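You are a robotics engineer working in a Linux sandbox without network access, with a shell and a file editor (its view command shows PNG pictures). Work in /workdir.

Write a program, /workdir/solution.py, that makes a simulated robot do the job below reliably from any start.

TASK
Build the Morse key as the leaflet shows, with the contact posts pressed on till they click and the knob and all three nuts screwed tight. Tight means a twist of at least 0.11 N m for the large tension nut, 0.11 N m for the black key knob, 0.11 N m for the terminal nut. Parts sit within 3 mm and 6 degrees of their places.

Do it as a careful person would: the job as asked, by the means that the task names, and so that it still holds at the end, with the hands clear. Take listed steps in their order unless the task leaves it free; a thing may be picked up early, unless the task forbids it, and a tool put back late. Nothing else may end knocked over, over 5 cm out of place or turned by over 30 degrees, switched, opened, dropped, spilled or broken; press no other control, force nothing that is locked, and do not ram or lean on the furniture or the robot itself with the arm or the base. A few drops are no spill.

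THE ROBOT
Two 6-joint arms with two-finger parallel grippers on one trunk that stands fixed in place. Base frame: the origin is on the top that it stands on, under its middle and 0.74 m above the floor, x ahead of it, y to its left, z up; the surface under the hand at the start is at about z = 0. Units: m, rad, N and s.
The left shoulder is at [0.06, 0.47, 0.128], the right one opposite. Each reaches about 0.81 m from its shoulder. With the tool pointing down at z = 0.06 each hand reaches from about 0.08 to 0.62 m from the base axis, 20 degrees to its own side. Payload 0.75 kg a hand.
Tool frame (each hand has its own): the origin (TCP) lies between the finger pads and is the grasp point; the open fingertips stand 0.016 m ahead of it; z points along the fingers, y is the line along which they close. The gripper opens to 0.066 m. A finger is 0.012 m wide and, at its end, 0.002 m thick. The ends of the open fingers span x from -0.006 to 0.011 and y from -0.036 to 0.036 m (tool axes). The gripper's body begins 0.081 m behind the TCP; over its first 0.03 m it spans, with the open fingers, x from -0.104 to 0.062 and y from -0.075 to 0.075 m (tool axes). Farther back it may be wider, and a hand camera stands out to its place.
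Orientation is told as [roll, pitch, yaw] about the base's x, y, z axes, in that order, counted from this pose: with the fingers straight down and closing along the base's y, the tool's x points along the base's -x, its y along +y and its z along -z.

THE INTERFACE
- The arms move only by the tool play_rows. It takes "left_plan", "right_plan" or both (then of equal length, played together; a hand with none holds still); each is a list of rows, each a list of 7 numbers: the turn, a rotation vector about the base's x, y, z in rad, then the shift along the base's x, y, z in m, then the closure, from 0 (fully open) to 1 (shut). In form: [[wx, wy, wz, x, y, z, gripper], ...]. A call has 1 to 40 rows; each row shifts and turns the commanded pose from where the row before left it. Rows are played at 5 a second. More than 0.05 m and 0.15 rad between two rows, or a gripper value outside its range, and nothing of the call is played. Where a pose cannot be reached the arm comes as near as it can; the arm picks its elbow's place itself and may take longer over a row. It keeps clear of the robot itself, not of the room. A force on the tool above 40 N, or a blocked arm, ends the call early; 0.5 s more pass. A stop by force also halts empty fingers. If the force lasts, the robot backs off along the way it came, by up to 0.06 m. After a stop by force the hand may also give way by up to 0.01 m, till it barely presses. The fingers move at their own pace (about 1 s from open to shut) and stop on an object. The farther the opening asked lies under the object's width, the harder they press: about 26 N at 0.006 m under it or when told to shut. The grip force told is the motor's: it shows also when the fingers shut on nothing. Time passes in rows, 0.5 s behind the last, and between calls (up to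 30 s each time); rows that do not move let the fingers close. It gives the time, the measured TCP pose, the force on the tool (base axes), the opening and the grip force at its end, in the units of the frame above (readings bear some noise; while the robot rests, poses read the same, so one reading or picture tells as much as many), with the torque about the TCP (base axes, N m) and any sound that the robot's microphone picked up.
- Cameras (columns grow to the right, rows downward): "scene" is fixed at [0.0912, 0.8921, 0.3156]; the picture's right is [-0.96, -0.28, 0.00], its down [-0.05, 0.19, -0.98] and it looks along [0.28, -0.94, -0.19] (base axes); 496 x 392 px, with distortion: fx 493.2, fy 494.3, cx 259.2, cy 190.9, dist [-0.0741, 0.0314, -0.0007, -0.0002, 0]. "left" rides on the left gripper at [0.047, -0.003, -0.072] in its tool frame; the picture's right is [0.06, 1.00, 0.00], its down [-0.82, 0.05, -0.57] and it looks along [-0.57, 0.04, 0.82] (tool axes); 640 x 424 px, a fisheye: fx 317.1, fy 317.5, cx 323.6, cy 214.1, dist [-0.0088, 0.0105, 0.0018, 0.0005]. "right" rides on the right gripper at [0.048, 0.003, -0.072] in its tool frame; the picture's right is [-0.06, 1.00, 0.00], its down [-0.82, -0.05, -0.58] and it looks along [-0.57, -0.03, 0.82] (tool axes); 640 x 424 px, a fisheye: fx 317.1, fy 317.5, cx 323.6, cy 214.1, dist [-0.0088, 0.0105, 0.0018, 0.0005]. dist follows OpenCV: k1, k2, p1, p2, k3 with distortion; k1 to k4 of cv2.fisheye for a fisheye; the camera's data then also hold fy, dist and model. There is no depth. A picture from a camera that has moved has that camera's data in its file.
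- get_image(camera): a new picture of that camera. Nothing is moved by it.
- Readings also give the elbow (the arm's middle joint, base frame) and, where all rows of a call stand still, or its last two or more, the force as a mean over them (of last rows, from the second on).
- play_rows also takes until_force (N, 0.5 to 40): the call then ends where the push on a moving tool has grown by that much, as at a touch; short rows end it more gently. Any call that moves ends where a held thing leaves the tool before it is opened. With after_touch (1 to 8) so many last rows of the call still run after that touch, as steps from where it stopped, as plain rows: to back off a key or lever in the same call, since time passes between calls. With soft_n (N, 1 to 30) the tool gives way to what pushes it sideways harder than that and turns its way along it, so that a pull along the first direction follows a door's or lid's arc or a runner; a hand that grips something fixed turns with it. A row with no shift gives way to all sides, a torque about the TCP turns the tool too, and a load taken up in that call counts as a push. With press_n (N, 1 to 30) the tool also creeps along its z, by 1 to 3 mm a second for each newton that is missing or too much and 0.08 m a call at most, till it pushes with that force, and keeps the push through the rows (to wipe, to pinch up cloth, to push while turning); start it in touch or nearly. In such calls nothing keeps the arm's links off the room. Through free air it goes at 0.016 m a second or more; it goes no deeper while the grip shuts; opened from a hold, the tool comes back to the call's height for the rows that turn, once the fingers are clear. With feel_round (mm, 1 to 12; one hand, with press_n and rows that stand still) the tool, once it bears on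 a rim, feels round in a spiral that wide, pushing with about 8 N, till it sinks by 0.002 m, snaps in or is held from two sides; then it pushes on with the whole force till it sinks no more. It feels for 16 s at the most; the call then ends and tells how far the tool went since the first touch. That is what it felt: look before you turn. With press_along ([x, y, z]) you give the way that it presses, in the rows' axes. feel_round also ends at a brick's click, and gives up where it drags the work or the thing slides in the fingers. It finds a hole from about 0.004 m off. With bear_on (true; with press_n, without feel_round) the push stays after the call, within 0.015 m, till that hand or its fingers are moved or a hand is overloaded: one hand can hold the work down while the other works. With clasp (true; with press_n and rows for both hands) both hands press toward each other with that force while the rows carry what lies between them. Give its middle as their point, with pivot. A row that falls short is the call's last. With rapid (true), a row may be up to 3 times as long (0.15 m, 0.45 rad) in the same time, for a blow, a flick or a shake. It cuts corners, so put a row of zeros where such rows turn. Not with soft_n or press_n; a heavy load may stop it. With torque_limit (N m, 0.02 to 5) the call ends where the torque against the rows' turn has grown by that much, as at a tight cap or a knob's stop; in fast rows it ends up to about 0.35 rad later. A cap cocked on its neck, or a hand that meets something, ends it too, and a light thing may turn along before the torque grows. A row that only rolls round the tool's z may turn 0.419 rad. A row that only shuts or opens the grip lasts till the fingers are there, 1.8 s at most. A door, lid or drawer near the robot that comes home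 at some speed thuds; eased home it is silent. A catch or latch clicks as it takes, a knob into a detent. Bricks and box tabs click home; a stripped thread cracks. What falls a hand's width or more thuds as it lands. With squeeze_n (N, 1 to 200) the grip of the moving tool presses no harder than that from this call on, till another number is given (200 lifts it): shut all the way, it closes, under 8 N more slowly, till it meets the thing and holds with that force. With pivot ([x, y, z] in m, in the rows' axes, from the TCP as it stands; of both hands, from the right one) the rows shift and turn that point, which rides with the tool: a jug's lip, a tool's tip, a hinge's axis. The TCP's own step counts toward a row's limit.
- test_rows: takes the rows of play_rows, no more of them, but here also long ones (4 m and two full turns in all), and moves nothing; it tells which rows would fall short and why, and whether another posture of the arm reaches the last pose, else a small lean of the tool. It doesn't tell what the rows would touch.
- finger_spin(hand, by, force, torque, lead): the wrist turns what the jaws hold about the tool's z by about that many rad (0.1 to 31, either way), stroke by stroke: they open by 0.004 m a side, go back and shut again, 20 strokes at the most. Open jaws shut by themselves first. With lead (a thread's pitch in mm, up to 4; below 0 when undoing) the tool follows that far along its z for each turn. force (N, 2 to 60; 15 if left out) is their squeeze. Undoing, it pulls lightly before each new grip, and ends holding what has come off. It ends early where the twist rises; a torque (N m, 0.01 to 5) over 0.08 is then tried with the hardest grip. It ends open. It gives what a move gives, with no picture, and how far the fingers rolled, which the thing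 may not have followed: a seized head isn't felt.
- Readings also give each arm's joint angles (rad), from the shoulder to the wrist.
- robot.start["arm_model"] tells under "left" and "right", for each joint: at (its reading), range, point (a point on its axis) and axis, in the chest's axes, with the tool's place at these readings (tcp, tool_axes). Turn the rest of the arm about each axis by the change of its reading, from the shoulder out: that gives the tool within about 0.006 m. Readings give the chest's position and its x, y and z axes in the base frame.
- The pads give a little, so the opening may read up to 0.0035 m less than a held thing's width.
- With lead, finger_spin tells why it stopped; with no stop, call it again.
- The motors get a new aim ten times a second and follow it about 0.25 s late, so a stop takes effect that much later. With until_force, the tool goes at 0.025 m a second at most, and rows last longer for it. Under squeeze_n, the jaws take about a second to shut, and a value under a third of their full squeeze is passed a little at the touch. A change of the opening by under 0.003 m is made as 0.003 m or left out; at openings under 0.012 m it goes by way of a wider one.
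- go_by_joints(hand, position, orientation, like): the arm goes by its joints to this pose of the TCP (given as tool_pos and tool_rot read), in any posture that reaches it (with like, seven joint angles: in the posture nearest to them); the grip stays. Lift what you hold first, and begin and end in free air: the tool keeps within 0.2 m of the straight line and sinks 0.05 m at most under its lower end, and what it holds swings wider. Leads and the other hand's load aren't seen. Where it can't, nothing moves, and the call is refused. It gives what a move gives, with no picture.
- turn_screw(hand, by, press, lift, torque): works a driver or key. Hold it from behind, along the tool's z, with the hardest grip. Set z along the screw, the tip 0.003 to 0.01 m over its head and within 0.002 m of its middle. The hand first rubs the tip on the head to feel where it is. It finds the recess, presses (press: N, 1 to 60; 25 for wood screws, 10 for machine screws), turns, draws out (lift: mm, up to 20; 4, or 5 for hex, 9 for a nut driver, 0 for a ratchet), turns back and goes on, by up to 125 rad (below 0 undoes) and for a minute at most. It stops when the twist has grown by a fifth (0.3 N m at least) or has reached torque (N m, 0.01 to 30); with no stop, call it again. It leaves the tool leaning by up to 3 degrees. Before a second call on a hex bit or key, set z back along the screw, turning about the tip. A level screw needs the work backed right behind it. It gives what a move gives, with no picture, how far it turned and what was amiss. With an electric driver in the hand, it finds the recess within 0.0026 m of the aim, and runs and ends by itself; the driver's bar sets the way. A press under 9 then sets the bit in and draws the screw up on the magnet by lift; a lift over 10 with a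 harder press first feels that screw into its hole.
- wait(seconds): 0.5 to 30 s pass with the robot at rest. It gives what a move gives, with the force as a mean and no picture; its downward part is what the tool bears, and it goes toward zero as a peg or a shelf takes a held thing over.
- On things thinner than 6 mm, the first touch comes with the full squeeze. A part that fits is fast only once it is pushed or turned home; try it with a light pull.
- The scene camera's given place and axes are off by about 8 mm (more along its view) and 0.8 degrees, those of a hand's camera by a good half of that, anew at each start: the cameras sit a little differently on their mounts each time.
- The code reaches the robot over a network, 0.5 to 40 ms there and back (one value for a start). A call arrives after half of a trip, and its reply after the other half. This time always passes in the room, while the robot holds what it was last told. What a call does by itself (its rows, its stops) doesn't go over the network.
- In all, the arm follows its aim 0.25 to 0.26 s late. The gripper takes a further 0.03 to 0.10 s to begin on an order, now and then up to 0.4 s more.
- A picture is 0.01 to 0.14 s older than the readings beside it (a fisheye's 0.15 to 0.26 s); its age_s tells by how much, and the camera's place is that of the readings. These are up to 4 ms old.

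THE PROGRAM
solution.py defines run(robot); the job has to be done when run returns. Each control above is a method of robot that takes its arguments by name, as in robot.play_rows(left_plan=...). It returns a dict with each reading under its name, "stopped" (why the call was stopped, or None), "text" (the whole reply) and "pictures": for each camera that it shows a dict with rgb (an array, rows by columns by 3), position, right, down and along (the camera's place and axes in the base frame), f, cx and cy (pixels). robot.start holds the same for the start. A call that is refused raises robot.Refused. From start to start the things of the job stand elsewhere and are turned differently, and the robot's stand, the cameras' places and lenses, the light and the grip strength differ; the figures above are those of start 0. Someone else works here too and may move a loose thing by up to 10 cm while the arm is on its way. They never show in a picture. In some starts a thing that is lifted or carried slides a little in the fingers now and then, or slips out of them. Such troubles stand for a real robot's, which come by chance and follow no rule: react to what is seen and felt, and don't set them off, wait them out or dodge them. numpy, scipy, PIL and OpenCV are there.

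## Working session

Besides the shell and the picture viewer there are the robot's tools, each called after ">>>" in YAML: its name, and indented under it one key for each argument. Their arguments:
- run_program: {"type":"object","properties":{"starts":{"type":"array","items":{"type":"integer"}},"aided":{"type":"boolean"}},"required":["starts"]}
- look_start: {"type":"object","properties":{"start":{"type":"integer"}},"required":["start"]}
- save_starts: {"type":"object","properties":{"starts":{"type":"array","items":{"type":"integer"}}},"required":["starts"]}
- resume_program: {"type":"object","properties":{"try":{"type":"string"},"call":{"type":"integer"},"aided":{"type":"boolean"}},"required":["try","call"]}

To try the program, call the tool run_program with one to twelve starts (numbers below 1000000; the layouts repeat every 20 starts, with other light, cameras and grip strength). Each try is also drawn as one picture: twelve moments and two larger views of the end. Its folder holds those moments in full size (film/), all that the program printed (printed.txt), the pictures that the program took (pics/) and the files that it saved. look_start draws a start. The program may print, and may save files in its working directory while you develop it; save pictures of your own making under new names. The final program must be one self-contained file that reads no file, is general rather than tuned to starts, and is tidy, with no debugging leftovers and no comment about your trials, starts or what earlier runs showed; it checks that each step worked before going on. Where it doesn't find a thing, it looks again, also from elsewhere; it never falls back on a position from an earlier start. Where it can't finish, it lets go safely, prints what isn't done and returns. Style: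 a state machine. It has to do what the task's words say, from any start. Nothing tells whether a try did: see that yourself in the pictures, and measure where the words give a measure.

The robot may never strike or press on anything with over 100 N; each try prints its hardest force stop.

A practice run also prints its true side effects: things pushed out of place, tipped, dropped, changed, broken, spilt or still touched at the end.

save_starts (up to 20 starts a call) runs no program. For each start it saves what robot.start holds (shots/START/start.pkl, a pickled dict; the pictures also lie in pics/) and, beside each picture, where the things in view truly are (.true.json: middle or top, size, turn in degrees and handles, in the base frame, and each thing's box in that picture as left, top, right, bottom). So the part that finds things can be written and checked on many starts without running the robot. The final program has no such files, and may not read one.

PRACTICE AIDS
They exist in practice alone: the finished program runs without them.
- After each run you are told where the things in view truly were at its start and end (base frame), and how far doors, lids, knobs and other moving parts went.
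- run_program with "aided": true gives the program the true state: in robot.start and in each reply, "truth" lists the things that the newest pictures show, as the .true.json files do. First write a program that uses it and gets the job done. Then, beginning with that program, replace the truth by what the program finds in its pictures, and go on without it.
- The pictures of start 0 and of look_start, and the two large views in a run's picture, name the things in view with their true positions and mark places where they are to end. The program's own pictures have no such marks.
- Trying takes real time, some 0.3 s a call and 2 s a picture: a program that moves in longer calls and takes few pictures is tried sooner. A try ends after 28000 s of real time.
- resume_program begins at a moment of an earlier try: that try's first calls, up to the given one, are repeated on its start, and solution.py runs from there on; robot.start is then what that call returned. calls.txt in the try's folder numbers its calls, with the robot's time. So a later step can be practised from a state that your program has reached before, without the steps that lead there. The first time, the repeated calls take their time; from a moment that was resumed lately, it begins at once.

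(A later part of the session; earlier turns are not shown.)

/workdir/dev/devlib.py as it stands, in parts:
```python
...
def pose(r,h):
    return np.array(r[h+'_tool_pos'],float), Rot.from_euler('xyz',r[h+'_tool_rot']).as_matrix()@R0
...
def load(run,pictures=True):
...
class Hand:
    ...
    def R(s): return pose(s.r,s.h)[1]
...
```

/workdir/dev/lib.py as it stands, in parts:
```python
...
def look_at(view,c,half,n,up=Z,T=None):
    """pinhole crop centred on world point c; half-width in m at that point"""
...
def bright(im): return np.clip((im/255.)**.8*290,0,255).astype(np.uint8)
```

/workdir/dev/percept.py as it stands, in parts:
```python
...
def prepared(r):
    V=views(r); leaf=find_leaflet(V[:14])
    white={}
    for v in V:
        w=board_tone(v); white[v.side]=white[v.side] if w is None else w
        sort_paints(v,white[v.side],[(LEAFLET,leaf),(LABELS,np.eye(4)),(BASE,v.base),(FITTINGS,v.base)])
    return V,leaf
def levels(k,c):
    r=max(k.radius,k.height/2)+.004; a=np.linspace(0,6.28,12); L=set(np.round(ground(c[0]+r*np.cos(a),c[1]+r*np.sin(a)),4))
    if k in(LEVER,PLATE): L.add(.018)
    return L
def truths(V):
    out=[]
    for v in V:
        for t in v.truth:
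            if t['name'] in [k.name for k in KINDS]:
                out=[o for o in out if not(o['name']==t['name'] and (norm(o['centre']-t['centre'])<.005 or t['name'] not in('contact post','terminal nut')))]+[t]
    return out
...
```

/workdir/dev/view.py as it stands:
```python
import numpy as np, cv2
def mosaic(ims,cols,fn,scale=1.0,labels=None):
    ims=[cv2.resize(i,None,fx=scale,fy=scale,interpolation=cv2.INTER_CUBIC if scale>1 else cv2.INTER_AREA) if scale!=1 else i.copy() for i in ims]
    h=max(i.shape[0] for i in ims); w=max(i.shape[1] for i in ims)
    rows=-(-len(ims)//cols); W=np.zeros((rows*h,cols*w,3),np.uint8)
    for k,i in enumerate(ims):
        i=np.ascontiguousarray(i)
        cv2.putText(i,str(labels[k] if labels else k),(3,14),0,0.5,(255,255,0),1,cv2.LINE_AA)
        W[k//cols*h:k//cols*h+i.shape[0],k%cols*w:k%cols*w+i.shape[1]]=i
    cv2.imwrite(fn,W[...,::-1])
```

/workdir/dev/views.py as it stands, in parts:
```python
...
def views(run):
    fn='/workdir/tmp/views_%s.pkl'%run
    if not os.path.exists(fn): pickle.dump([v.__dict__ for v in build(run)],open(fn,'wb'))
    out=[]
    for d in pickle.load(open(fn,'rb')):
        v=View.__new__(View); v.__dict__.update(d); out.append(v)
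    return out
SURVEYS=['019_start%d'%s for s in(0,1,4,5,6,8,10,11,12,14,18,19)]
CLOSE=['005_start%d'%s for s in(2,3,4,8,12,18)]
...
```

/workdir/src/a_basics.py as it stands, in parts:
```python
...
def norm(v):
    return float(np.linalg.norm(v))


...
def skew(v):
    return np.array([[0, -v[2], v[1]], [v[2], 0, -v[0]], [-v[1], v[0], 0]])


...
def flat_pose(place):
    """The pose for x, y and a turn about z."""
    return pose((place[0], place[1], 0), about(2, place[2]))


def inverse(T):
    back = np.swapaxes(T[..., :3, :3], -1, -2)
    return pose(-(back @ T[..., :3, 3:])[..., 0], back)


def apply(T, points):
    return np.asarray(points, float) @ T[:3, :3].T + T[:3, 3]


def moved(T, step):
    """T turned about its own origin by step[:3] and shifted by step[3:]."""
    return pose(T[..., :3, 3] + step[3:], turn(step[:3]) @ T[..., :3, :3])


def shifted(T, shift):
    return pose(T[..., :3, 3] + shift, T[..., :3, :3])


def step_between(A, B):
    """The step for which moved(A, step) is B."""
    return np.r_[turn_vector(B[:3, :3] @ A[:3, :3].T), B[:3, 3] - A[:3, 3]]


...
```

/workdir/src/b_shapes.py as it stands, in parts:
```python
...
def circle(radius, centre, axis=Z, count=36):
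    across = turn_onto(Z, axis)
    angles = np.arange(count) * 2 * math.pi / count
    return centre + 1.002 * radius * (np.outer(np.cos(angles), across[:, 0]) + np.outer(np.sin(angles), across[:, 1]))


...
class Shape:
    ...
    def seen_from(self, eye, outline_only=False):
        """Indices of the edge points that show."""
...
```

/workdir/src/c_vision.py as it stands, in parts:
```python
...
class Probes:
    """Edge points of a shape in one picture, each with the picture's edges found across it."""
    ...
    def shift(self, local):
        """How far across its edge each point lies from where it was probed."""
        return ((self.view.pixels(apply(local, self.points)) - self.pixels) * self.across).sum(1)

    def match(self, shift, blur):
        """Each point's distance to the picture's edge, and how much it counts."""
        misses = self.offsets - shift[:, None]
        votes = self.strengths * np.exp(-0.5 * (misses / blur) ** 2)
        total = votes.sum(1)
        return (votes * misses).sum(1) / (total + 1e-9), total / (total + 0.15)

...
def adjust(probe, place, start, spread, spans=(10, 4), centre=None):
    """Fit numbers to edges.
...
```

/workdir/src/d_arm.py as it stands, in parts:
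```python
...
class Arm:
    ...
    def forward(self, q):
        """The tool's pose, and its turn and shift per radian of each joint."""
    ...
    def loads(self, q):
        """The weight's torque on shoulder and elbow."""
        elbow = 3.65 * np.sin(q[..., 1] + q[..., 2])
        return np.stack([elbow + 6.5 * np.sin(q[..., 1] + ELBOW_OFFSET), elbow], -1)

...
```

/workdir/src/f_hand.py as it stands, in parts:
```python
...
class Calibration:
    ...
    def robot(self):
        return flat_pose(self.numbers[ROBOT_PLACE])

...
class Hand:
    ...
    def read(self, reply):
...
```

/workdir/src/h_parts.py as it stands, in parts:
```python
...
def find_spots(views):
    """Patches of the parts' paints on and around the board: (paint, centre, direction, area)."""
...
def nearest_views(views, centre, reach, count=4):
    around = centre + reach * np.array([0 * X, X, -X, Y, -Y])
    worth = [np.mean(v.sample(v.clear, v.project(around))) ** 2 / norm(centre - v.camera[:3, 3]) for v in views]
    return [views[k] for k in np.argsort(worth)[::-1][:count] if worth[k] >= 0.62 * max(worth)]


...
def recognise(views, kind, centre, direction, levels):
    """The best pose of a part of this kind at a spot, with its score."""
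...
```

```bash
cd /workdir; (python dev/percept.py 5 6 8 10 11 12 14 18 19 | grep -v none > /tmp/a.txt &  python dev/percept.py 005_start2 005_start3 005_start4 005_start8 005_start12 005_start18 | grep -v none > /tmp/b.txt; wait); cat /tmp/a.txt; echo; cat /tmp/b.txt
```

```text
5 17 spots 0.3 0.1
   BAD 0 [  16. -188.   17.] 52 brass key lever 0 d27 | spring:0.42 bush:0.28 [ 26.  -13.5 -10. ] 0
   BAD 0 [ 133. -249.   14.] 612 black key knob 0 d9 | knob:0.74 spring:0.20 [ 1.6 -0.7  3.4] 38
   BAD 0 [ 150. -125.    7.] 156 contact post 143 d4 | post:0.73 nut:0.62 [ 0.8 -1.7 -2.3] 142
   BAD 0 [169. -58.   7.] 99 contact post 90 d1 | post:0.77 nut:0.73 [ 3.8 -2.1  0. ] 89
   10.4 s
6 17 spots 0.3 0.1
   BAD 0 [-160.  154.    7.] 92 terminal nut 90 d1 | nut:0.56 post:0.47 [ 0.9 -3.   0.2] 90
       0 [149.  67.   7.] 216 contact post 90 d1 | post:0.81 nut:0.73 [ 0.1 -0.8 -0. ] 90
   BAD 1 [ 103. -242.   16.] 2088 brass key lever 0 d0 | lever:0.88 nut:0.47 [ 2.  -2.7 -9.9] 0
   BAD 2 [ -62. -298.   14.] 176 red collar 0 d1 | collar:0.77 [2.1 0.2 2.5] 89
   8.9 s
8 17 spots 0.2 0.1
       0 [ -43. -127.   17.] 283 terminal nut 0 d1 | nut:1.00 bush:0.90 [ 1.  -0.7 -0.5] 0
       0 [  95. -172.   17.] 292 contact post 91 d1 | post:0.73 spring:0.66 [ 0.6 -1.5 -0. ] 89
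   BAD 0 [156.  75.   7.] 168 contact post 90 d1 | nut:0.78 post:0.71 [ 2.8 -1.8  1.2] 89
   8.4 s
10 16 spots 0.2 0.1
   BAD 0 [-223.  395.    7.] 612 terminal nut 0 d196 | knob:0.55 spring:0.46 [-157.4  116.    -3.5] 89
   BAD 0 [  89. -287.   17.] 56 brass key lever 11 d25 | spring:0.23 [ -8.8  19.9 -10. ] 0
   BAD 1 [  98. -307.   11.] 2144 brass key lever 11 d3 | lever:0.74 nut:0.49 [-2.8  0.9  2.3] 25
   8.9 s
11 17 spots 0.2 0.1
   BAD 0 [130. 279.  17.] 239 terminal nut 0 d2 | post:0.71 nut:0.63 [2.3 2.3 0.8] 144
   BAD 0 [156. 199.   7.] 136 contact post 143 d1 | post:0.77 nut:0.70 [ 1.8  0.3 -3. ] 89
   9.2 s
12 17 spots 0.2 0.1
   BAD 0 [-232.  353.    7.] 2408 terminal nut 0 d189 | knob:0.46 post:0.14 [-85.2 157.8  -2.9] 0
   BAD 0 [-136.  190.   16.] 212 terminal nut 0 d3 | nut:0.68 post:0.65 [1.8 0.7 1.2] 89
   BAD 0 [-34. 333.   7.] 124 coil spring 90 d1 | spring:0.47 bush:0.43 [ 2.5 -0.7 -0.1] 89
   BAD 0 [  16. -186.   17.] 56 brass key lever 0 d27 | spring:0.40 bush:0.29 [ 26.6 -12.7 -10. ] 0
       0 [ 36. 112.  17.] 276 contact post 91 d0 | post:0.66 spring:0.63 [ 1.3  2.  -0.1] 90
   10.3 s
14 15 spots 0.2 0.1
   BAD 1 [  71. -287.   14.] 2199 brass key lever 0 d2 | lever:0.88 cradle:0.51 [ 2.4  1.1 -6.7] 9
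   9.7 s
18 15 spots 0.2 0.1
       0 [-164.  228.    7.] 171 terminal nut 180 d1 | nut:0.86 post:0.76 [ 1.   0.1 -0.5] 179
   BAD 0 [-158.  109.    7.] 92 coil spring 90 d2 | bush:0.36 spring:0.33 [2.1 2.2 2. ] 89
       0 [124.  99.  17.] 316 contact post 91 d2 | post:0.72 nut:0.63 [ 0.5  0.3 -0. ] 90
   BAD 1 [ -45. -149.   17.] 2212 brass key lever 31 d5 | lever:0.76 nut:0.51 [-3.  -2.7  3.7] 30
   8.4 s
19 17 spots 0.2 0.1
   BAD 0 [  -9. -125.   17.] 59 brass key lever 0 d26 | spring:0.40 [23.4  3.9 -2. ] 0
   BAD 0 [20. 84. 17.] 300 contact post 91 d2 | post:0.65 spring:0.57 [ 3.4  1.9 -0. ] 89
   BAD 1 [ -34. -132.   17.] 2104 brass key lever 0 d2 | lever:0.89 nut:0.48 [ 0.7 -1.9 -2.2] 1
   9.1 s

005_start2 14 spots 0.7 0.3
   BAD 0 [   1. -242.   17.] 732 black key knob 0 d12 | knob:0.73 post:0.14 [ 0.4  0.4 -0.2] 90
   MISSED black key knob [ -10.5 -247.    24. ]
   8.0 s
005_start3 16 spots 0.8 0.3
       0 [116. -29.  17.] 280 contact post 91 d1 | post:0.50 nut:0.38 [0.3 0.1 0. ] 89
   BAD 0 [ 121. -118.   17.] 328 contact post 91 d2 | post:0.81 spring:0.61 [1.9 3.1 0. ] 89
   11.3 s
005_start4 14 spots 0.6 0.3
   MISSED black key knob [  -7.5 -141.    24. ]
   9.9 s
005_start8 15 spots 0.6 0.3
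   BAD 0 [-182.  392.    7.] 1643 coil spring 0 d157 | knob:0.55 post:0.15 [-46.4 155.5  -6.5] 89
   BAD 0 [  7. 113.  17.] 292 terminal nut 0 d5 | bush:0.80 nut:0.74 [ 3.3  2.1 -2.9] 0
   8.5 s
005_start12 14 spots 0.6 0.3
       0 [-35. 333.   7.] 171 coil spring 90 d1 | spring:0.58 post:0.51 [ 0.5 -0.2 -0.3] 89
   BAD 0 [ 37. 114.  17.] 296 contact post 91 d2 | post:0.86 spring:0.70 [ 1.2  2.2 -0.1] 90
   10.8 s
005_start18 15 spots 0.6 0.3
       0 [-159.  109.    7.] 148 coil spring 90 d2 | spring:0.41 post:0.41 [ 1.3 -0.5 -0.1] 89
       0 [124.  99.  17.] 308 contact post 91 d3 | post:0.62 spring:0.48 [-0.   0.1 -0. ] 90
   BAD 3 [ -1. 223.  17.] 276 green collar 0 d2 | collar:1.06 [ 1.3 -2.4 -0.2] 0
   11.7 s
```

```bash
cd /workdir/dev; cat > show.py <<'E'
import sys; sys.path.insert(0,'/workdir/dev')
from percept import *
def overlay(v,k,T,c,half,n=170):
    im,pr=look_at(v,c,half,n); im=bright(im); raw=im.copy()
    if T is not None:
        idx=k.shape.seen_from(apply(inverse(T),v.camera[:3,3]))
        for u in pr(apply(T,k.shape.edges[idx,0])): cv2.circle(im,tuple(np.round(u*8).astype(int)),6,(255,0,255),-1,cv2.LINE_AA,3)
    return raw,im
if __name__=='__main__':
  ims=[];lab=[]; cache={}
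  for a in sys.argv[1:]:
    r,name,x,y=a.split(','); r=r if '_' in r else '019_start'+r
    if r not in cache: V,leaf=prepared(r); cache={r:(V,find_spots(V),truths(V))}
    V,S,TR=cache[r]; k=globals()[name]; p=np.array([float(x),float(y)])*MM
    _,c,d,_=min([s for s in S if s[0]==k.paint],key=lambda s:norm(s[1][:2]-p)); s,T=recognise(V,k,c,d,levels(k,c)); vs=nearest_views(V,c,.7*k.radius)
    t=min(TR,key=lambda t:norm(t['centre'][:2]-p)); print(a,'%.2f'%s,apply(T,Z*k.height/2)*1e3,T[:3,2],T[:3,0],'true',t['centre']*1e3,t['yaw'],t['tilt'],t['foot_top_z'])
    for i in range(4):
        ims+=list(overlay(vs[i],k,T,c,max(.02,1.1*k.radius),190)) if i<len(vs) else [np.zeros((190,190,3),np.uint8)]*2; lab+=[a,'']
  mosaic(ims,8,'/workdir/tmp/m1.png',labels=lab)
E
python show.py 0,LEVER,107,-303 1,LEVER,69,-292 6,LEVER,103,-242 10,LEVER,98,-307 18,LEVER,-45,-149 5,KNOB,133,-249 11,NUT,130,279
```

```text
0,LEVER,107,-303 0.63 [ 106.94 -302.65   14.71] [-0.43  0.09  0.9 ] [0.29 0.96 0.05] true [ 104.5 -305.    21. ] -14.0 8 [0.0, 0.043]
1,LEVER,69,-292 0.78 [  68.65 -289.34   16.49] [-0.24  0.11  0.96] [0.53 0.85 0.03] true [  67.5 -291.    22. ] -32.0 0 [0.01, 0.034]
6,LEVER,103,-242 0.88 [ 105.54 -244.7    12.07] [-0.  0.  1.] [ 0.05  1.   -0.  ] true [ 103.5 -242.    22. ] -3.0 0 [0.01, 0.034]
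10,LEVER,98,-307 0.74 [  95.7  -309.11   22.27] [-0.19 -0.38  0.91] [-0.82  0.57  0.07] true [  98.5 -310.    20. ] 55.0 11 [-0.002, 0.042]
18,LEVER,-45,-149 0.76 [ -48.55 -146.68   29.7 ] [0.06 0.5  0.86] [-1.    0.05  0.04] true [ -45.5 -144.    26. ] 88.0 31 [0.004, 0.047]
5,KNOB,133,-249 0.74 [ 126.13 -245.72   27.42] [-0.63 -0.    0.78] [-0.78  0.01 -0.63] true [ 124.5 -245.    24. ] 16.0 0 [0.01, 0.039]
11,NUT,130,279 0.63 [128.92 278.4   20.86] [-0.47 -0.63 -0.62] [ 0.45  0.44 -0.78] true [128.5 278.   17. ] -85.0 0 [0.01, 0.023]
```

View /workdir/tmp/m1.png

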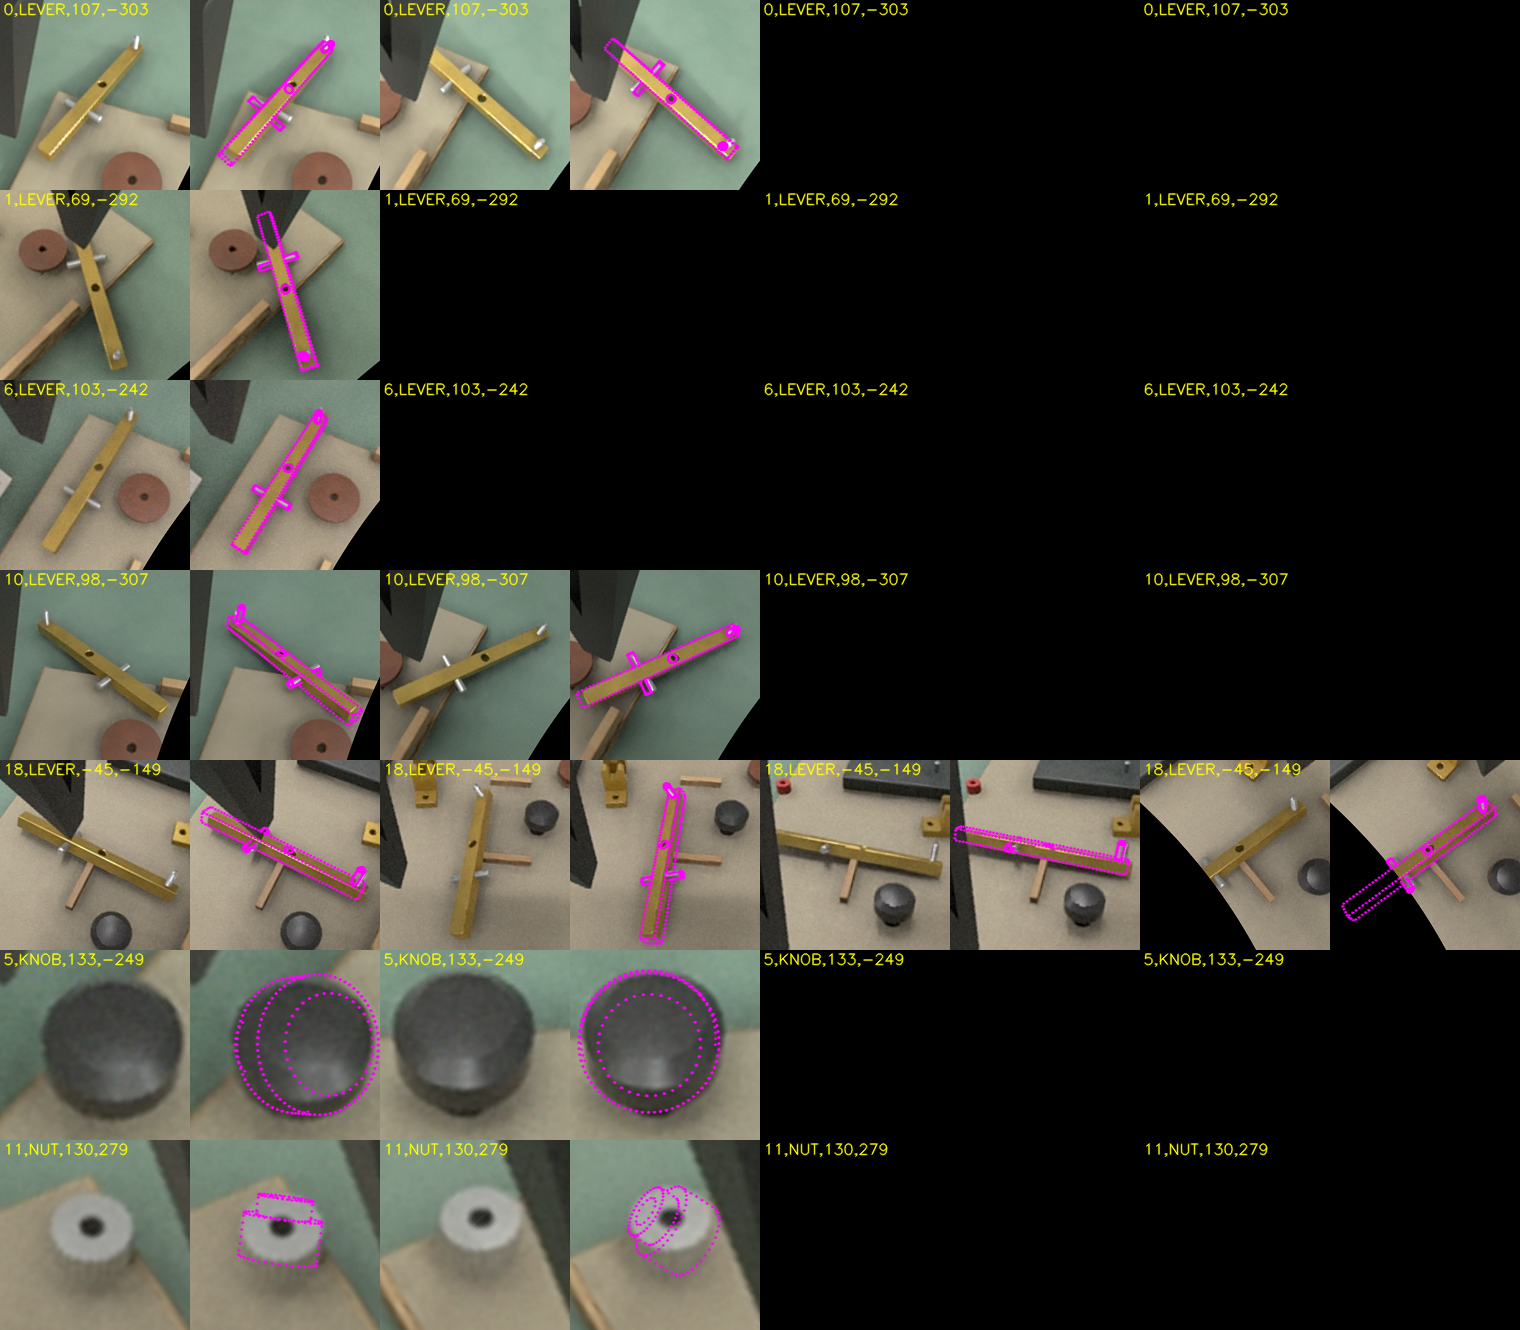

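```bash
cd /workdir/dev; cat > kinfit.py <<'E'
import sys; sys.path.insert(0,'/workdir/dev')
from views import *
def measure(v):
    base=np.array([v.base[0,3],v.base[1,3],math.atan2(v.base[1,0],v.base[0,0])])
    def place(x):
        local=inverse(moved(v.tool,x[:6])@v.mount); return [local]+[local@flat_pose(base*0)]*2+[local]
    def probe(poses,span):
        return [Probes(v,BOARD,poses[0],span,greener_outside,[(BASE,poses[1])]),Probes(v,BASE,poses[1],span,darker_inside,[(FITTINGS,poses[1])]),
                Probes(v,FITTINGS,poses[1],span,brighter_inside,(),np.full(len(FITTINGS.edges),span<15)),Probes(v,FIXTURES,poses[0],span,any_contrast,[(BASE,poses[1])])]
    x,c,s=adjust(probe,place,np.zeros(6),np.r_[[2*DEG]*3,[.01]*3],(10,5,3))
    return moved(v.tool,x),c,np.concatenate(s).mean()
if __name__=='__main__':
    D=[]
    for r in SURVEYS+CLOSE:
        for k,v in enumerate(views(r)):
            T,c,s=measure(v); D.append(dict(run=r,k=k,side=v.side,q=v.q,T=T,c=c,s=s,arm=v.arm,robot=v.robot,reg=v.tool))
    pickle.dump(D,open('/workdir/tmp/kin.pkl','wb'))
E
python kinfit.py; cat > /tmp/t.py <<'E'
import sys; sys.path.insert(0,'/workdir/dev')
from views import *
D=[d for d in pickle.load(open('/workdir/tmp/kin.pkl','rb')) if d['s']>.5]
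U=np.r_[[1/DEG]*3,[1e3]*3]
def grav(a,q):
    T,J=a.forward(q); out=[]
    # unit torque of a mass at the hand (0.1 behind the tcp) and of an offset along tool x
    for p in(np.array([0,0,-.1]),np.array([.1,0,-.2])):
        Jp=J[3:]-skew(T[:3,:3]@p)@J[:3]; out.append(-Jp[2])
    return out
def fit(feats,verbose=False):
    runs=sorted({d['run'] for d in D}); ng=len(feats); n=ng+len(runs)*(3+2*17)
    A=[];b=[]
    for d in D:
        a=d['arm']; T,J=a.forward(d['q']); R=d['robot'][:3,:3]; J=np.vstack([R@J[:3],R@J[3:]]); P=d['robot']@T
        H=np.zeros((6,n)); o=ng+runs.index(d['run'])*37; H[3:5,o:o+2]=np.eye(2); H[:,o+2]=np.r_[Z,np.cross(Z,R@T[:3,3])]; o+=3+17*(d['side']=='left')
        M=np.zeros((6,6)); M[:3,:3]=M[3:,3:]=P[:3,:3]
        H[:,o:o+17]=np.c_[J,np.vstack([0*R,R]),J[:,1:3]*a.loads(d['q']),M]
        g=grav(a,d['q'])
        for i,(name,j,f) in enumerate(feats): H[:,i]=J[:,j]*f(d['q'],a,g)
        e=step_between(P,d['T'])
        # second-order part of the joint offsets
        if 'off' in d: e=e-(step_between(P,d['robot']@a.forward(d['q']+d['off'])[0])-J@d['off'])
        W=np.linalg.inv(np.linalg.cholesky(4*d['c']+np.diag(np.r_[[.1*DEG]*3,[.3*MM]*3]**2))); A.append(W@H); b.append(W@e); d['H'],d['e'],d['o']=H,e,o
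    A=np.vstack(A);b=np.concatenate(b)
    pri=np.r_[[1]*ng,np.tile(np.r_[.003,.003,.005,np.tile(np.r_[ARM_SPREAD[:9],.001,.001,[.3*DEG]*3,[MM]*3],2)],len(runs))]
    N=A.T@A+np.diag(pri**-2.); x=np.linalg.solve(N,A.T@b); sd=np.sqrt(np.diag(np.linalg.inv(N)))
    for d in D: d['off']=x[d['o']:d['o']+6]; d['res']=d['e']-d['H']@x
    chi=np.square(A@x-b).sum()+np.square(x/pri).sum()
    print('chi %.0f / %d'%(chi,len(b)),' '.join('%s=%.1f(%.1f)'%(f[0],x[i]*1e3,sd[i]*1e3) for i,f in enumerate(feats)))
    return x
fit([]);fit([])
base=[('sh',1,lambda q,a,g:a.loads(q)[0]),('el',2,lambda q,a,g:a.loads(q)[1])]
fit(base)
for j in range(6):
    fit(base+[('s%d'%j,j,lambda q,a,g,j=j:math.sin(q[j])),('c%d'%j,j,lambda q,a,g,j=j:math.cos(q[j]))])
for j in(3,4,5):
    fit(base+[('g%d'%j,j,lambda q,a,g,j=j:g[0][j]*10),('h%d'%j,j,lambda q,a,g,j=j:g[1][j]*10),('sg%d'%j,j,lambda q,a,g,j=j:np.tanh(g[0][j]*100))])
fit(base)
for k in range(14):
    r=np.array([d['res']*U for d in D if d['k']==k and '019' in d['run']]); sd=np.array([np.sqrt(np.diag(d['c']))*U for d in D if d['k']==k and '019' in d['run']]); print(k,len(r),r.mean(0),r.std(0),sd.mean(0))
print(np.percentile([d['q'] for d in D],(0,10,50,90,100),axis=0))
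E
python /tmp/t.py
```

```text
chi 5414 / 1980 
chi 5388 / 1980 
chi 5325 / 1980 sh=-0.0(0.2) el=4.8(0.6)
chi 5298 / 1980 sh=-0.0(0.2) el=4.8(0.6) s0=0.2(0.5) c0=-2.3(0.5)
chi 5291 / 1980 sh=1.8(0.8) el=5.2(0.7) s1=-14.3(5.3) c1=-8.1(1.7)
chi 5263 / 1980 sh=-0.4(0.2) el=1.5(0.9) s2=0.6(0.6) c2=3.0(0.4)
chi 5324 / 1980 sh=-0.0(0.2) el=4.8(0.6) s3=-1.4(1.0) c3=-3.7(3.9)
chi 5309 / 1980 sh=-0.0(0.2) el=4.7(0.7) s4=2.1(1.4) c4=2.1(0.7)
chi 5295 / 1980 sh=-0.0(0.2) el=4.8(0.6) s5=-0.8(0.2) c5=-1.7(0.7)
chi 5257 / 1980 sh=-0.0(0.2) el=4.1(0.6) g3=-13.4(3.2) h3=2.4(0.4) sg3=4.4(0.7)
chi 5293 / 1980 sh=-0.1(0.2) el=4.8(0.6) g4=2.1(1.4) h4=-2.6(0.6) sg4=-1.5(0.5)
chi 5313 / 1980 sh=-0.0(0.2) el=4.8(0.6) g5=-0.0(1000.0) h5=22.9(8.2) sg5=-0.0(1000.0)
chi 5318 / 1980 sh=-0.1(0.2) el=4.8(0.6)
0 12 [-0.33 -0.06 -0.08  0.54  1.3  -2.21] [0.27 0.35 0.14 1.66 0.59 1.87] [0.08 0.14 0.05 0.72 0.43 0.53]
1 12 [ 0.21 -0.31 -0.03 -1.44 -0.48 -1.67] [0.25 0.2  0.08 0.82 1.1  1.59] [0.08 0.13 0.05 0.64 0.44 0.41]
2 12 [ 0.06  0.07 -0.13  0.56 -0.47  0.42] [0.11 0.2  0.14 0.36 0.95 0.88] [0.13 0.12 0.07 0.29 0.69 0.48]
3 12 [-0.31 -0.21 -0.14 -0.59  1.16 -0.24] [0.11 0.12 0.04 0.34 0.5  0.17] [0.07 0.09 0.04 0.25 0.31 0.13]
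4 12 [-0.05  1.03  0.    2.05  0.37 -1.34] [0.09 0.15 0.05 0.32 0.22 0.26] [0.12 0.17 0.04 0.42 0.47 0.22]
5 12 [-0.03 -0.24  0.11 -0.69  0.6   0.62] [0.04 0.09 0.08 0.24 0.19 0.24] [0.04 0.08 0.04 0.25 0.13 0.19]
6 12 [-0.02  0.04  0.06  0.1   0.18  0.21] [0.03 0.06 0.06 0.14 0.11 0.19] [0.04 0.08 0.03 0.27 0.24 0.21]
7 12 [ 0.05  0.1   0.02  0.26 -0.48  0.04] [0.05 0.11 0.05 0.45 0.19 0.36] [0.05 0.08 0.03 0.33 0.1  0.32]
8 12 [ 0.08 -0.12  0.07  0.11 -0.35 -0.43] [0.12 0.14 0.04 0.31 0.44 0.47] [0.11 0.1  0.06 0.24 0.5  0.36]
9 12 [ 0.17 -0.33  0.06 -0.74 -0.77 -0.32] [0.09 0.11 0.04 0.21 0.37 0.2 ] [0.07 0.09 0.04 0.24 0.28 0.12]
10 12 [ 0.14  0.94  0.04  2.13 -0.71 -1.15] [0.13 0.13 0.05 0.38 0.32 0.35] [0.11 0.17 0.03 0.41 0.39 0.21]
11 12 [ 0.   -0.17  0.04 -0.57 -0.36  0.34] [0.1  0.1  0.04 0.24 0.22 0.34] [0.04 0.09 0.07 0.28 0.13 0.18]
12 12 [-0.03  0.01 -0.01  0.14 -0.34  0.51] [0.05 0.05 0.03 0.16 0.28 0.19] [0.03 0.07 0.03 0.22 0.16 0.17]
13 12 [-0.09  0.14 -0.07  0.31  0.5   0.59] [0.1  0.06 0.03 0.2  0.24 0.35] [0.05 0.09 0.03 0.27 0.1  0.3 ]
[[-1.34 -0.46  0.21 -0.47  0.28 -1.89]
 [-1.01 -0.14  0.94 -0.05  0.38 -1.04]
 [ 0.15  0.17  1.65  0.    1.3  -0.03]
 [ 1.01  0.65  2.23  0.08  1.72  1.03]
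 [ 1.47  1.08  2.68  0.43  1.88  1.79]]
```

```bash
cd /workdir/dev; cat > /tmp/t2.py <<'E'
import sys; sys.path.insert(0,'/workdir/dev')
from views import *
from collections import defaultdict
U=np.r_[[1/DEG]*3,[1e3]*3]
runs=SURVEYS
VV={r:views(r) for r in runs}
G=['bx_top','by_top','bx_bot','by_bot','bz_top','bz_bot','b_px','Bx_bot','By_bot','Bx_top','By_top','Bz_top','B_px','F_px','F_z','f','k1']
ng=len(G); n=ng+len(runs)*37
x=np.zeros(n); pri=np.r_[[.002]*6,1,[.002]*5,1,1,.002,.01,.01,np.tile(np.r_[.03,.03,.05,np.tile(np.r_[ARM_SPREAD[:9],.001,.003,[.4*DEG]*3,[MM]*3],2)],len(runs))]
rows=[]
for ri,r in enumerate(runs):
  for k,v in enumerate(VV[r]):
    L=inverse(v.camera); out=[]
    for shape,con,scr in((BOARD,greener_outside,[(BASE,L),(FIXTURES,L)]),(BASE,darker_inside,[(FITTINGS,L)]),(FITTINGS,brighter_inside,())):
        p=Probes(v,shape,L,5,con,scr)
        if not len(p.points): continue
        miss,w=p.match(np.zeros(len(p.points)),2.); 
        S=np.stack([p.shift(inverse(moved(v.tool,1e-5*e)@v.mount)) for e in np.eye(6)],1)/1e-5
        d=np.stack([p.shift(L@pose(1e-5*e)) for e in np.eye(3)],1)/1e-5; P=p.points; g=np.zeros((len(P),ng)); sx=np.sign(P[:,0])*d[:,0]; sy=np.sign(P[:,1])*d[:,1]
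        if shape is BOARD:
            top=P[:,2]>.005; ex=np.abs(P[:,0])>.139; ey=np.abs(P[:,1])>.299
            g[:,0]=top*ex*sx; g[:,1]=top*ey*sy; g[:,2]=~top*ex*sx; g[:,3]=~top*ey*sy; g[:,4]=top*d[:,2]*0; g[:,5]=~top*d[:,2]; g[:,6]=1
        elif shape is BASE:
            top=P[:,2]>.02; ex=np.abs(P[:,0])>.075; ey=np.abs(P[:,1])>.049
            g[:,7]=~top*ex*sx; g[:,8]=~top*ey*sy; g[:,9]=top*ex*sx; g[:,10]=top*ey*sy; g[:,11]=top*d[:,2]; g[:,12]=1
        else: g[:,13]=1; g[:,14]=d[:,2]
        rad=(p.pixels-v.centre); g[:,15]=(rad*p.across).sum(1); g[:,16]=g[:,15]*(np.square(rad).sum(1)/317**2)
        out.append((miss,w,S,g,np.full(len(P),[BOARD,BASE,FITTINGS].index(shape)),P))
    rows.append((ri,k,v)+tuple(np.concatenate(z) for z in zip(*out)))
def solve(on,local=(.03,.1)):
  global x
  x=np.zeros(n); pr=pri.copy(); pr[:ng]*=np.where([g in on for g in G],1,1e-6); ws=[r[4].copy() for r in rows]
  for it in range(5):
    N=np.diag(pr**-2.); b=np.zeros(n); keep=[]
    for (ri,k,v,miss,w,S,g,grp,P),ww in zip(rows,ws):
        o=ng+ri*37; oo=o+3+17*(v.side=='left'); a=v.arm; own=x[oo:oo+17]; q=v.q+own[:6]; q[1:3]+=own[9:11]*a.loads(v.q)
        T,J=a.forward(q); Rb=v.robot@flat_pose(x[o:o+3]); R=Rb[:3,:3]; J=np.vstack([R@J[:3],R@J[3:]]); Pp=Rb@shifted(T,own[6:9]); M=np.zeros((6,6)); M[:3,:3]=M[3:,3:]=Pp[:3,:3]; Pp=moved(Pp,M@own[11:])
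        H=np.zeros((6,20)); H[3:5,:2]=np.eye(2); H[:,2]=np.r_[Z,np.cross(Z,R@T[:3,3])]; H[:,3:]=np.c_[J,np.vstack([0*R,R]),J[:,1:3]*a.loads(v.q),M]
        idx=np.r_[np.arange(ng),o+np.arange(3),oo+np.arange(17)]; A=np.c_[g,S@H]; res=miss-S@step_between(v.tool,Pp)-g@x[:ng]
        if it>1: ww[:]=w/(1+(res/1.)**2)
        N[np.ix_(idx,idx)]+=(A.T*ww)@A; b[idx]+=(A.T*ww)@res; keep.append((k,res,ww,grp,P))
    x+=np.linalg.solve(N,b-x/pr**2)
  res=np.concatenate([z[1] for z in keep]); w=np.concatenate([z[2] for z in keep])
  print('rms %.3f'%np.sqrt((w*res**2).sum()/w.sum()),' '.join('%s=%.2f'%(g,x[i]*(1 if 'px' in g else 1e3)) for i,g in enumerate(G) if g in on))
  own=x[ng:].reshape(-1,37)[:,3:].reshape(-1,17); print('  own mean',own.mean(0)*np.r_[[1/DEG]*6,[1e3]*5,U],'\n  sd',own.std(0)*np.r_[[1/DEG]*6,[1e3]*5,U])
  return keep
solve([]); solve([g for g in G if 'px' not in g and g not in('f','k1')]); solve(G[:-2]); keep=solve(G)
for k in range(14):
    z=[q for q in keep if q[0]==k]; res,w,grp,P=[np.concatenate([q[i] for q in z]) for i in(1,2,3,4)]; s=''
    for name,m in(('far',(grp==0)&(P[:,0]>.139)),('near',(grp==0)&(P[:,0]<-.139)),('L',(grp==0)&(P[:,1]>.299)),('R',(grp==0)&(P[:,1]<-.299)),('Bfar',(grp==1)&(P[:,0]>.075)),('Bnear',(grp==1)&(P[:,0]<-.075)),('BL',(grp==1)&(P[:,1]>.049)),('BR',(grp==1)&(P[:,1]<-.049))):
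        s+=' %s %5.2f'%(name,(res*w)[m].sum()/w[m].sum()) if w[m].sum()>40 else ' %s      '%(' '*len(name))
    print('%2d'%k,s)
E
python /tmp/t2.py
```

```text
rms 0.568 
  own mean [ 0.29 -0.1  -0.75 -0.73  0.9  -0.61  0.    0.03 -1.22  0.09  3.29  0.09 -0.16 -0.02  0.21  0.24  0.13] 
  sd [0.74 0.29 0.95 2.06 1.48 2.11 0.19 0.75 1.22 0.48 4.31 0.31 0.13 0.05 0.41 0.6  0.78]
rms 0.473 bx_top=1.17 by_top=2.03 bx_bot=1.35 by_bot=1.93 bz_top=0.00 bz_bot=1.90 Bx_bot=-1.03 By_bot=-1.01 Bx_top=0.28 By_top=0.27 Bz_top=-0.13 F_z=0.48
  own mean [ 0.3   0.68  0.09 -0.73  0.61 -0.61 -0.01  0.03  1.86 -0.71 -1.63  0.09 -0.12 -0.02  0.35  0.26 -1.03] 
  sd [0.73 0.28 0.86 2.07 1.47 2.12 0.19 1.96 1.02 0.39 3.27 0.18 0.12 0.05 0.34 0.31 0.82]
rms 0.464 bx_top=1.36 by_top=2.25 bx_bot=1.41 by_bot=2.03 bz_top=0.00 bz_bot=2.11 b_px=-0.05 Bx_bot=-0.43 By_bot=-0.49 Bx_top=0.78 By_top=0.75 Bz_top=0.49 B_px=-0.64 F_px=-0.19 F_z=0.62
  own mean [ 0.3   0.75 -0.07 -0.73  0.6  -0.61 -0.02  0.03  2.1  -0.83 -0.95  0.09 -0.11 -0.02  0.32  0.26 -1.17] 
  sd [0.73 0.28 0.89 2.07 1.47 2.12 0.19 2.06 1.08 0.39 3.44 0.19 0.12 0.05 0.35 0.32 0.8 ]
rms 0.463 bx_top=1.17 by_top=2.18 bx_bot=1.27 by_bot=2.03 bz_top=0.00 bz_bot=2.42 b_px=0.20 Bx_bot=-0.48 By_bot=-0.56 Bx_top=0.71 By_top=0.65 Bz_top=0.43 B_px=-0.52 F_px=-0.19 F_z=0.58 f=-3.66 k1=1.01
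  own mean [ 0.3   0.77 -0.12 -0.73  0.6  -0.61 -0.03  0.03  1.68 -0.91 -0.65  0.09 -0.11 -0.02 -0.16  0.27 -0.93] 
  sd [0.74 0.28 0.91 2.07 1.48 2.1  0.19 2.03 1.09 0.4  3.61 0.19 0.12 0.05 0.35 0.34 0.78]
 0  far  0.09 near  0.16 L -0.03 R -0.40 Bfar  0.22 Bnear  0.15 BL -0.09 BR  0.17
 1  far  0.01 near  0.02 L -0.34 R  0.08 Bfar  0.25 Bnear  0.08 BL  0.01 BR  0.16
 2  far  0.12 near -0.03 L -0.01         Bfar  0.07 Bnear -0.16 BL  0.02 BR -0.09
 3  far -0.36            L -0.03         Bfar  0.05 Bnear -0.44 BL -0.07 BR -0.13
 4  far  0.19            L  0.18         Bfar  0.07             BL  0.16 BR  0.09
 5  far  0.08 near -0.06         R -0.16 Bfar  0.03 Bnear -0.13 BL  0.10 BR  0.01
 6  far  0.07 near -0.03         R -0.20 Bfar  0.11 Bnear -0.18 BL  0.03 BR -0.05
 7  far -0.01 near  0.09 L -0.06 R -0.21 Bfar  0.18 Bnear -0.15 BL -0.31 BR -0.08
 8  far -0.23 near -0.02         R  0.05 Bfar  0.08 Bnear -0.23 BL  0.04 BR  0.00
 9  far -0.63                    R  0.17 Bfar  0.03 Bnear -0.14 BL -0.02 BR -0.27
10  far  0.02                    R -0.05 Bfar  0.12             BL -0.11 BR  0.16
11  far -0.10 near -0.00 L -0.01         Bfar  0.07 Bnear -0.03 BL  0.01 BR  0.11
12  far -0.03 near -0.04 L -0.07         Bfar  0.15 Bnear -0.16 BL -0.18 BR -0.24
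13  far -0.01 near  0.12 L  0.03 R  0.06 Bfar  0.29 Bnear -0.16 BL -0.10 BR  0.04
```

```bash
cd /workdir/dev; python - <<'E'
s=open('/tmp/t2.py').read()
s=s.replace("x=np.zeros(n); pr=pri.copy()","x=np.zeros(n); x0=np.zeros(n); x0[:2]=FIX; x[:2]=FIX; pr=pri.copy()").replace("b-x/pr**2","b-(x-x0)/pr**2")
s=s[:s.index("solve([]);")]+'''
FIX=.0008
solve(G[2:6]+G[7:12]+['F_z']); solve(G[2:-2]); keep=solve(G[2:])
for side in(0,1): print(x[ng:].reshape(-1,37)[:,3+17*side:20+17*side].mean(0)*np.r_[[1/DEG]*6,[1e3]*5,U])
'''+s[s.index("for k in range(14)"):]
open('/tmp/t3.py','w').write(s)
E
python /tmp/t3.py; cat > /tmp/t.py <<'E'
import sys; sys.path.insert(0,'/workdir/dev')
from show import *
ims=[]
for r in('019_start0','019_start8'):
  V=views(r)
  for k,c,sh in((4,(.14,.2,.005),BOARD),(4,(.14,.3,.005),BOARD),(3,(.14,.22,.005),BOARD),(2,(-.14,.15,.005),BOARD),(4,(.078,.052,.02),BASE),(3,(-.078,.052,.02),BASE)):
    class K: shape=sh
    ims+=overlay(V[k],K,np.eye(4),np.array(c),.02,250)
mosaic(ims,6,'/workdir/tmp/m1.png')
E
python /tmp/t.py
```

```text
rms 0.480 bx_bot=1.19 by_bot=1.55 bz_top=0.00 bz_bot=1.60 Bx_bot=-1.07 By_bot=-1.01 Bx_top=0.17 By_top=0.23 Bz_top=-0.45 F_z=0.15
  own mean [ 0.3   0.56 -0.29 -0.73  0.67 -0.61 -0.    0.03  1.   -0.59  0.35  0.09 -0.16 -0.02  0.45  0.25 -0.74] 
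  sd [0.73 0.27 0.91 2.07 1.45 2.12 0.19 1.35 1.   0.4  3.66 0.2  0.12 0.05 0.36 0.31 0.78]
rms 0.470 bx_bot=0.82 by_bot=1.22 bz_top=0.00 bz_bot=1.55 b_px=0.37 Bx_bot=-0.59 By_bot=-0.75 Bx_top=0.61 By_top=0.67 Bz_top=0.60 B_px=-0.57 F_px=-0.20 F_z=0.76
  own mean [ 0.3   0.6  -0.31 -0.73  0.69 -0.61 -0.01  0.03  1.26 -0.71  0.21  0.09 -0.18 -0.02  0.49  0.25 -0.85] 
  sd [0.73 0.27 0.92 2.07 1.46 2.12 0.19 1.52 1.06 0.41 3.64 0.22 0.12 0.05 0.37 0.33 0.8 ]
rms 0.469 bx_bot=0.80 by_bot=1.31 bz_top=0.00 bz_bot=1.84 b_px=0.46 Bx_bot=-0.61 By_bot=-0.80 Bx_top=0.59 By_top=0.63 Bz_top=0.59 B_px=-0.51 F_px=-0.19 F_z=0.76 f=-2.49 k1=0.68
  own mean [ 0.3   0.64 -0.37 -0.73  0.68 -0.61 -0.01  0.03  1.08 -0.79  0.53  0.09 -0.17 -0.02  0.14  0.25 -0.74] 
  sd [0.74 0.27 0.94 2.07 1.46 2.11 0.19 1.52 1.07 0.41 3.78 0.21 0.12 0.05 0.37 0.34 0.78]
[ 0.35  0.72 -0.25 -0.94  0.26 -1.35 -0.1  -1.3   1.59 -0.75  0.71 -0.1  -0.12 -0.03 -0.13  0.12 -1.18]
[ 0.25  0.56 -0.49 -0.52  1.1   0.12  0.07  1.35  0.57 -0.83  0.34  0.28 -0.22  0.    0.42  0.38 -0.3 ]
 0  far  0.06 near  0.09 L  0.29 R -0.23 Bfar  0.26 Bnear  0.14 BL -0.08 BR  0.18
 1  far -0.04 near -0.05 L -0.13 R  0.42 Bfar  0.29 Bnear  0.07 BL  0.01 BR  0.19
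 2  far  0.04 near -0.02 L  0.20         Bfar  0.03 Bnear -0.14 BL -0.04 BR -0.03
 3  far -0.37            L  0.34         Bfar  0.06 Bnear -0.46 BL -0.12 BR -0.12
 4  far  0.27            L  0.55         Bfar  0.16             BL  0.19 BR  0.05
 5  far -0.03 near -0.14         R  0.02 Bfar  0.00 Bnear -0.23 BL  0.13 BR -0.01
 6  far -0.02 near -0.10         R -0.08 Bfar  0.11 Bnear -0.21 BL  0.03 BR -0.04
 7  far -0.07 near  0.02 L -0.02 R -0.13 Bfar  0.20 Bnear -0.16 BL -0.33 BR -0.04
 8  far -0.31 near -0.01         R  0.30 Bfar  0.05 Bnear -0.23 BL  0.09 BR -0.05
 9  far -0.64                    R  0.61 Bfar  0.05 Bnear -0.15 BL -0.00 BR -0.31
10  far  0.12                    R  0.29 Bfar  0.19             BL -0.15 BR  0.19
11  far -0.21 near -0.08 L  0.15         Bfar  0.04 Bnear -0.12 BL -0.02 BR  0.14
12  far -0.11 near -0.11 L  0.05         Bfar  0.15 Bnear -0.19 BL -0.17 BR -0.24
13  far -0.07 near  0.04 L  0.10 R  0.07 Bfar  0.29 Bnear -0.17 BL -0.07 BR  0.00
```

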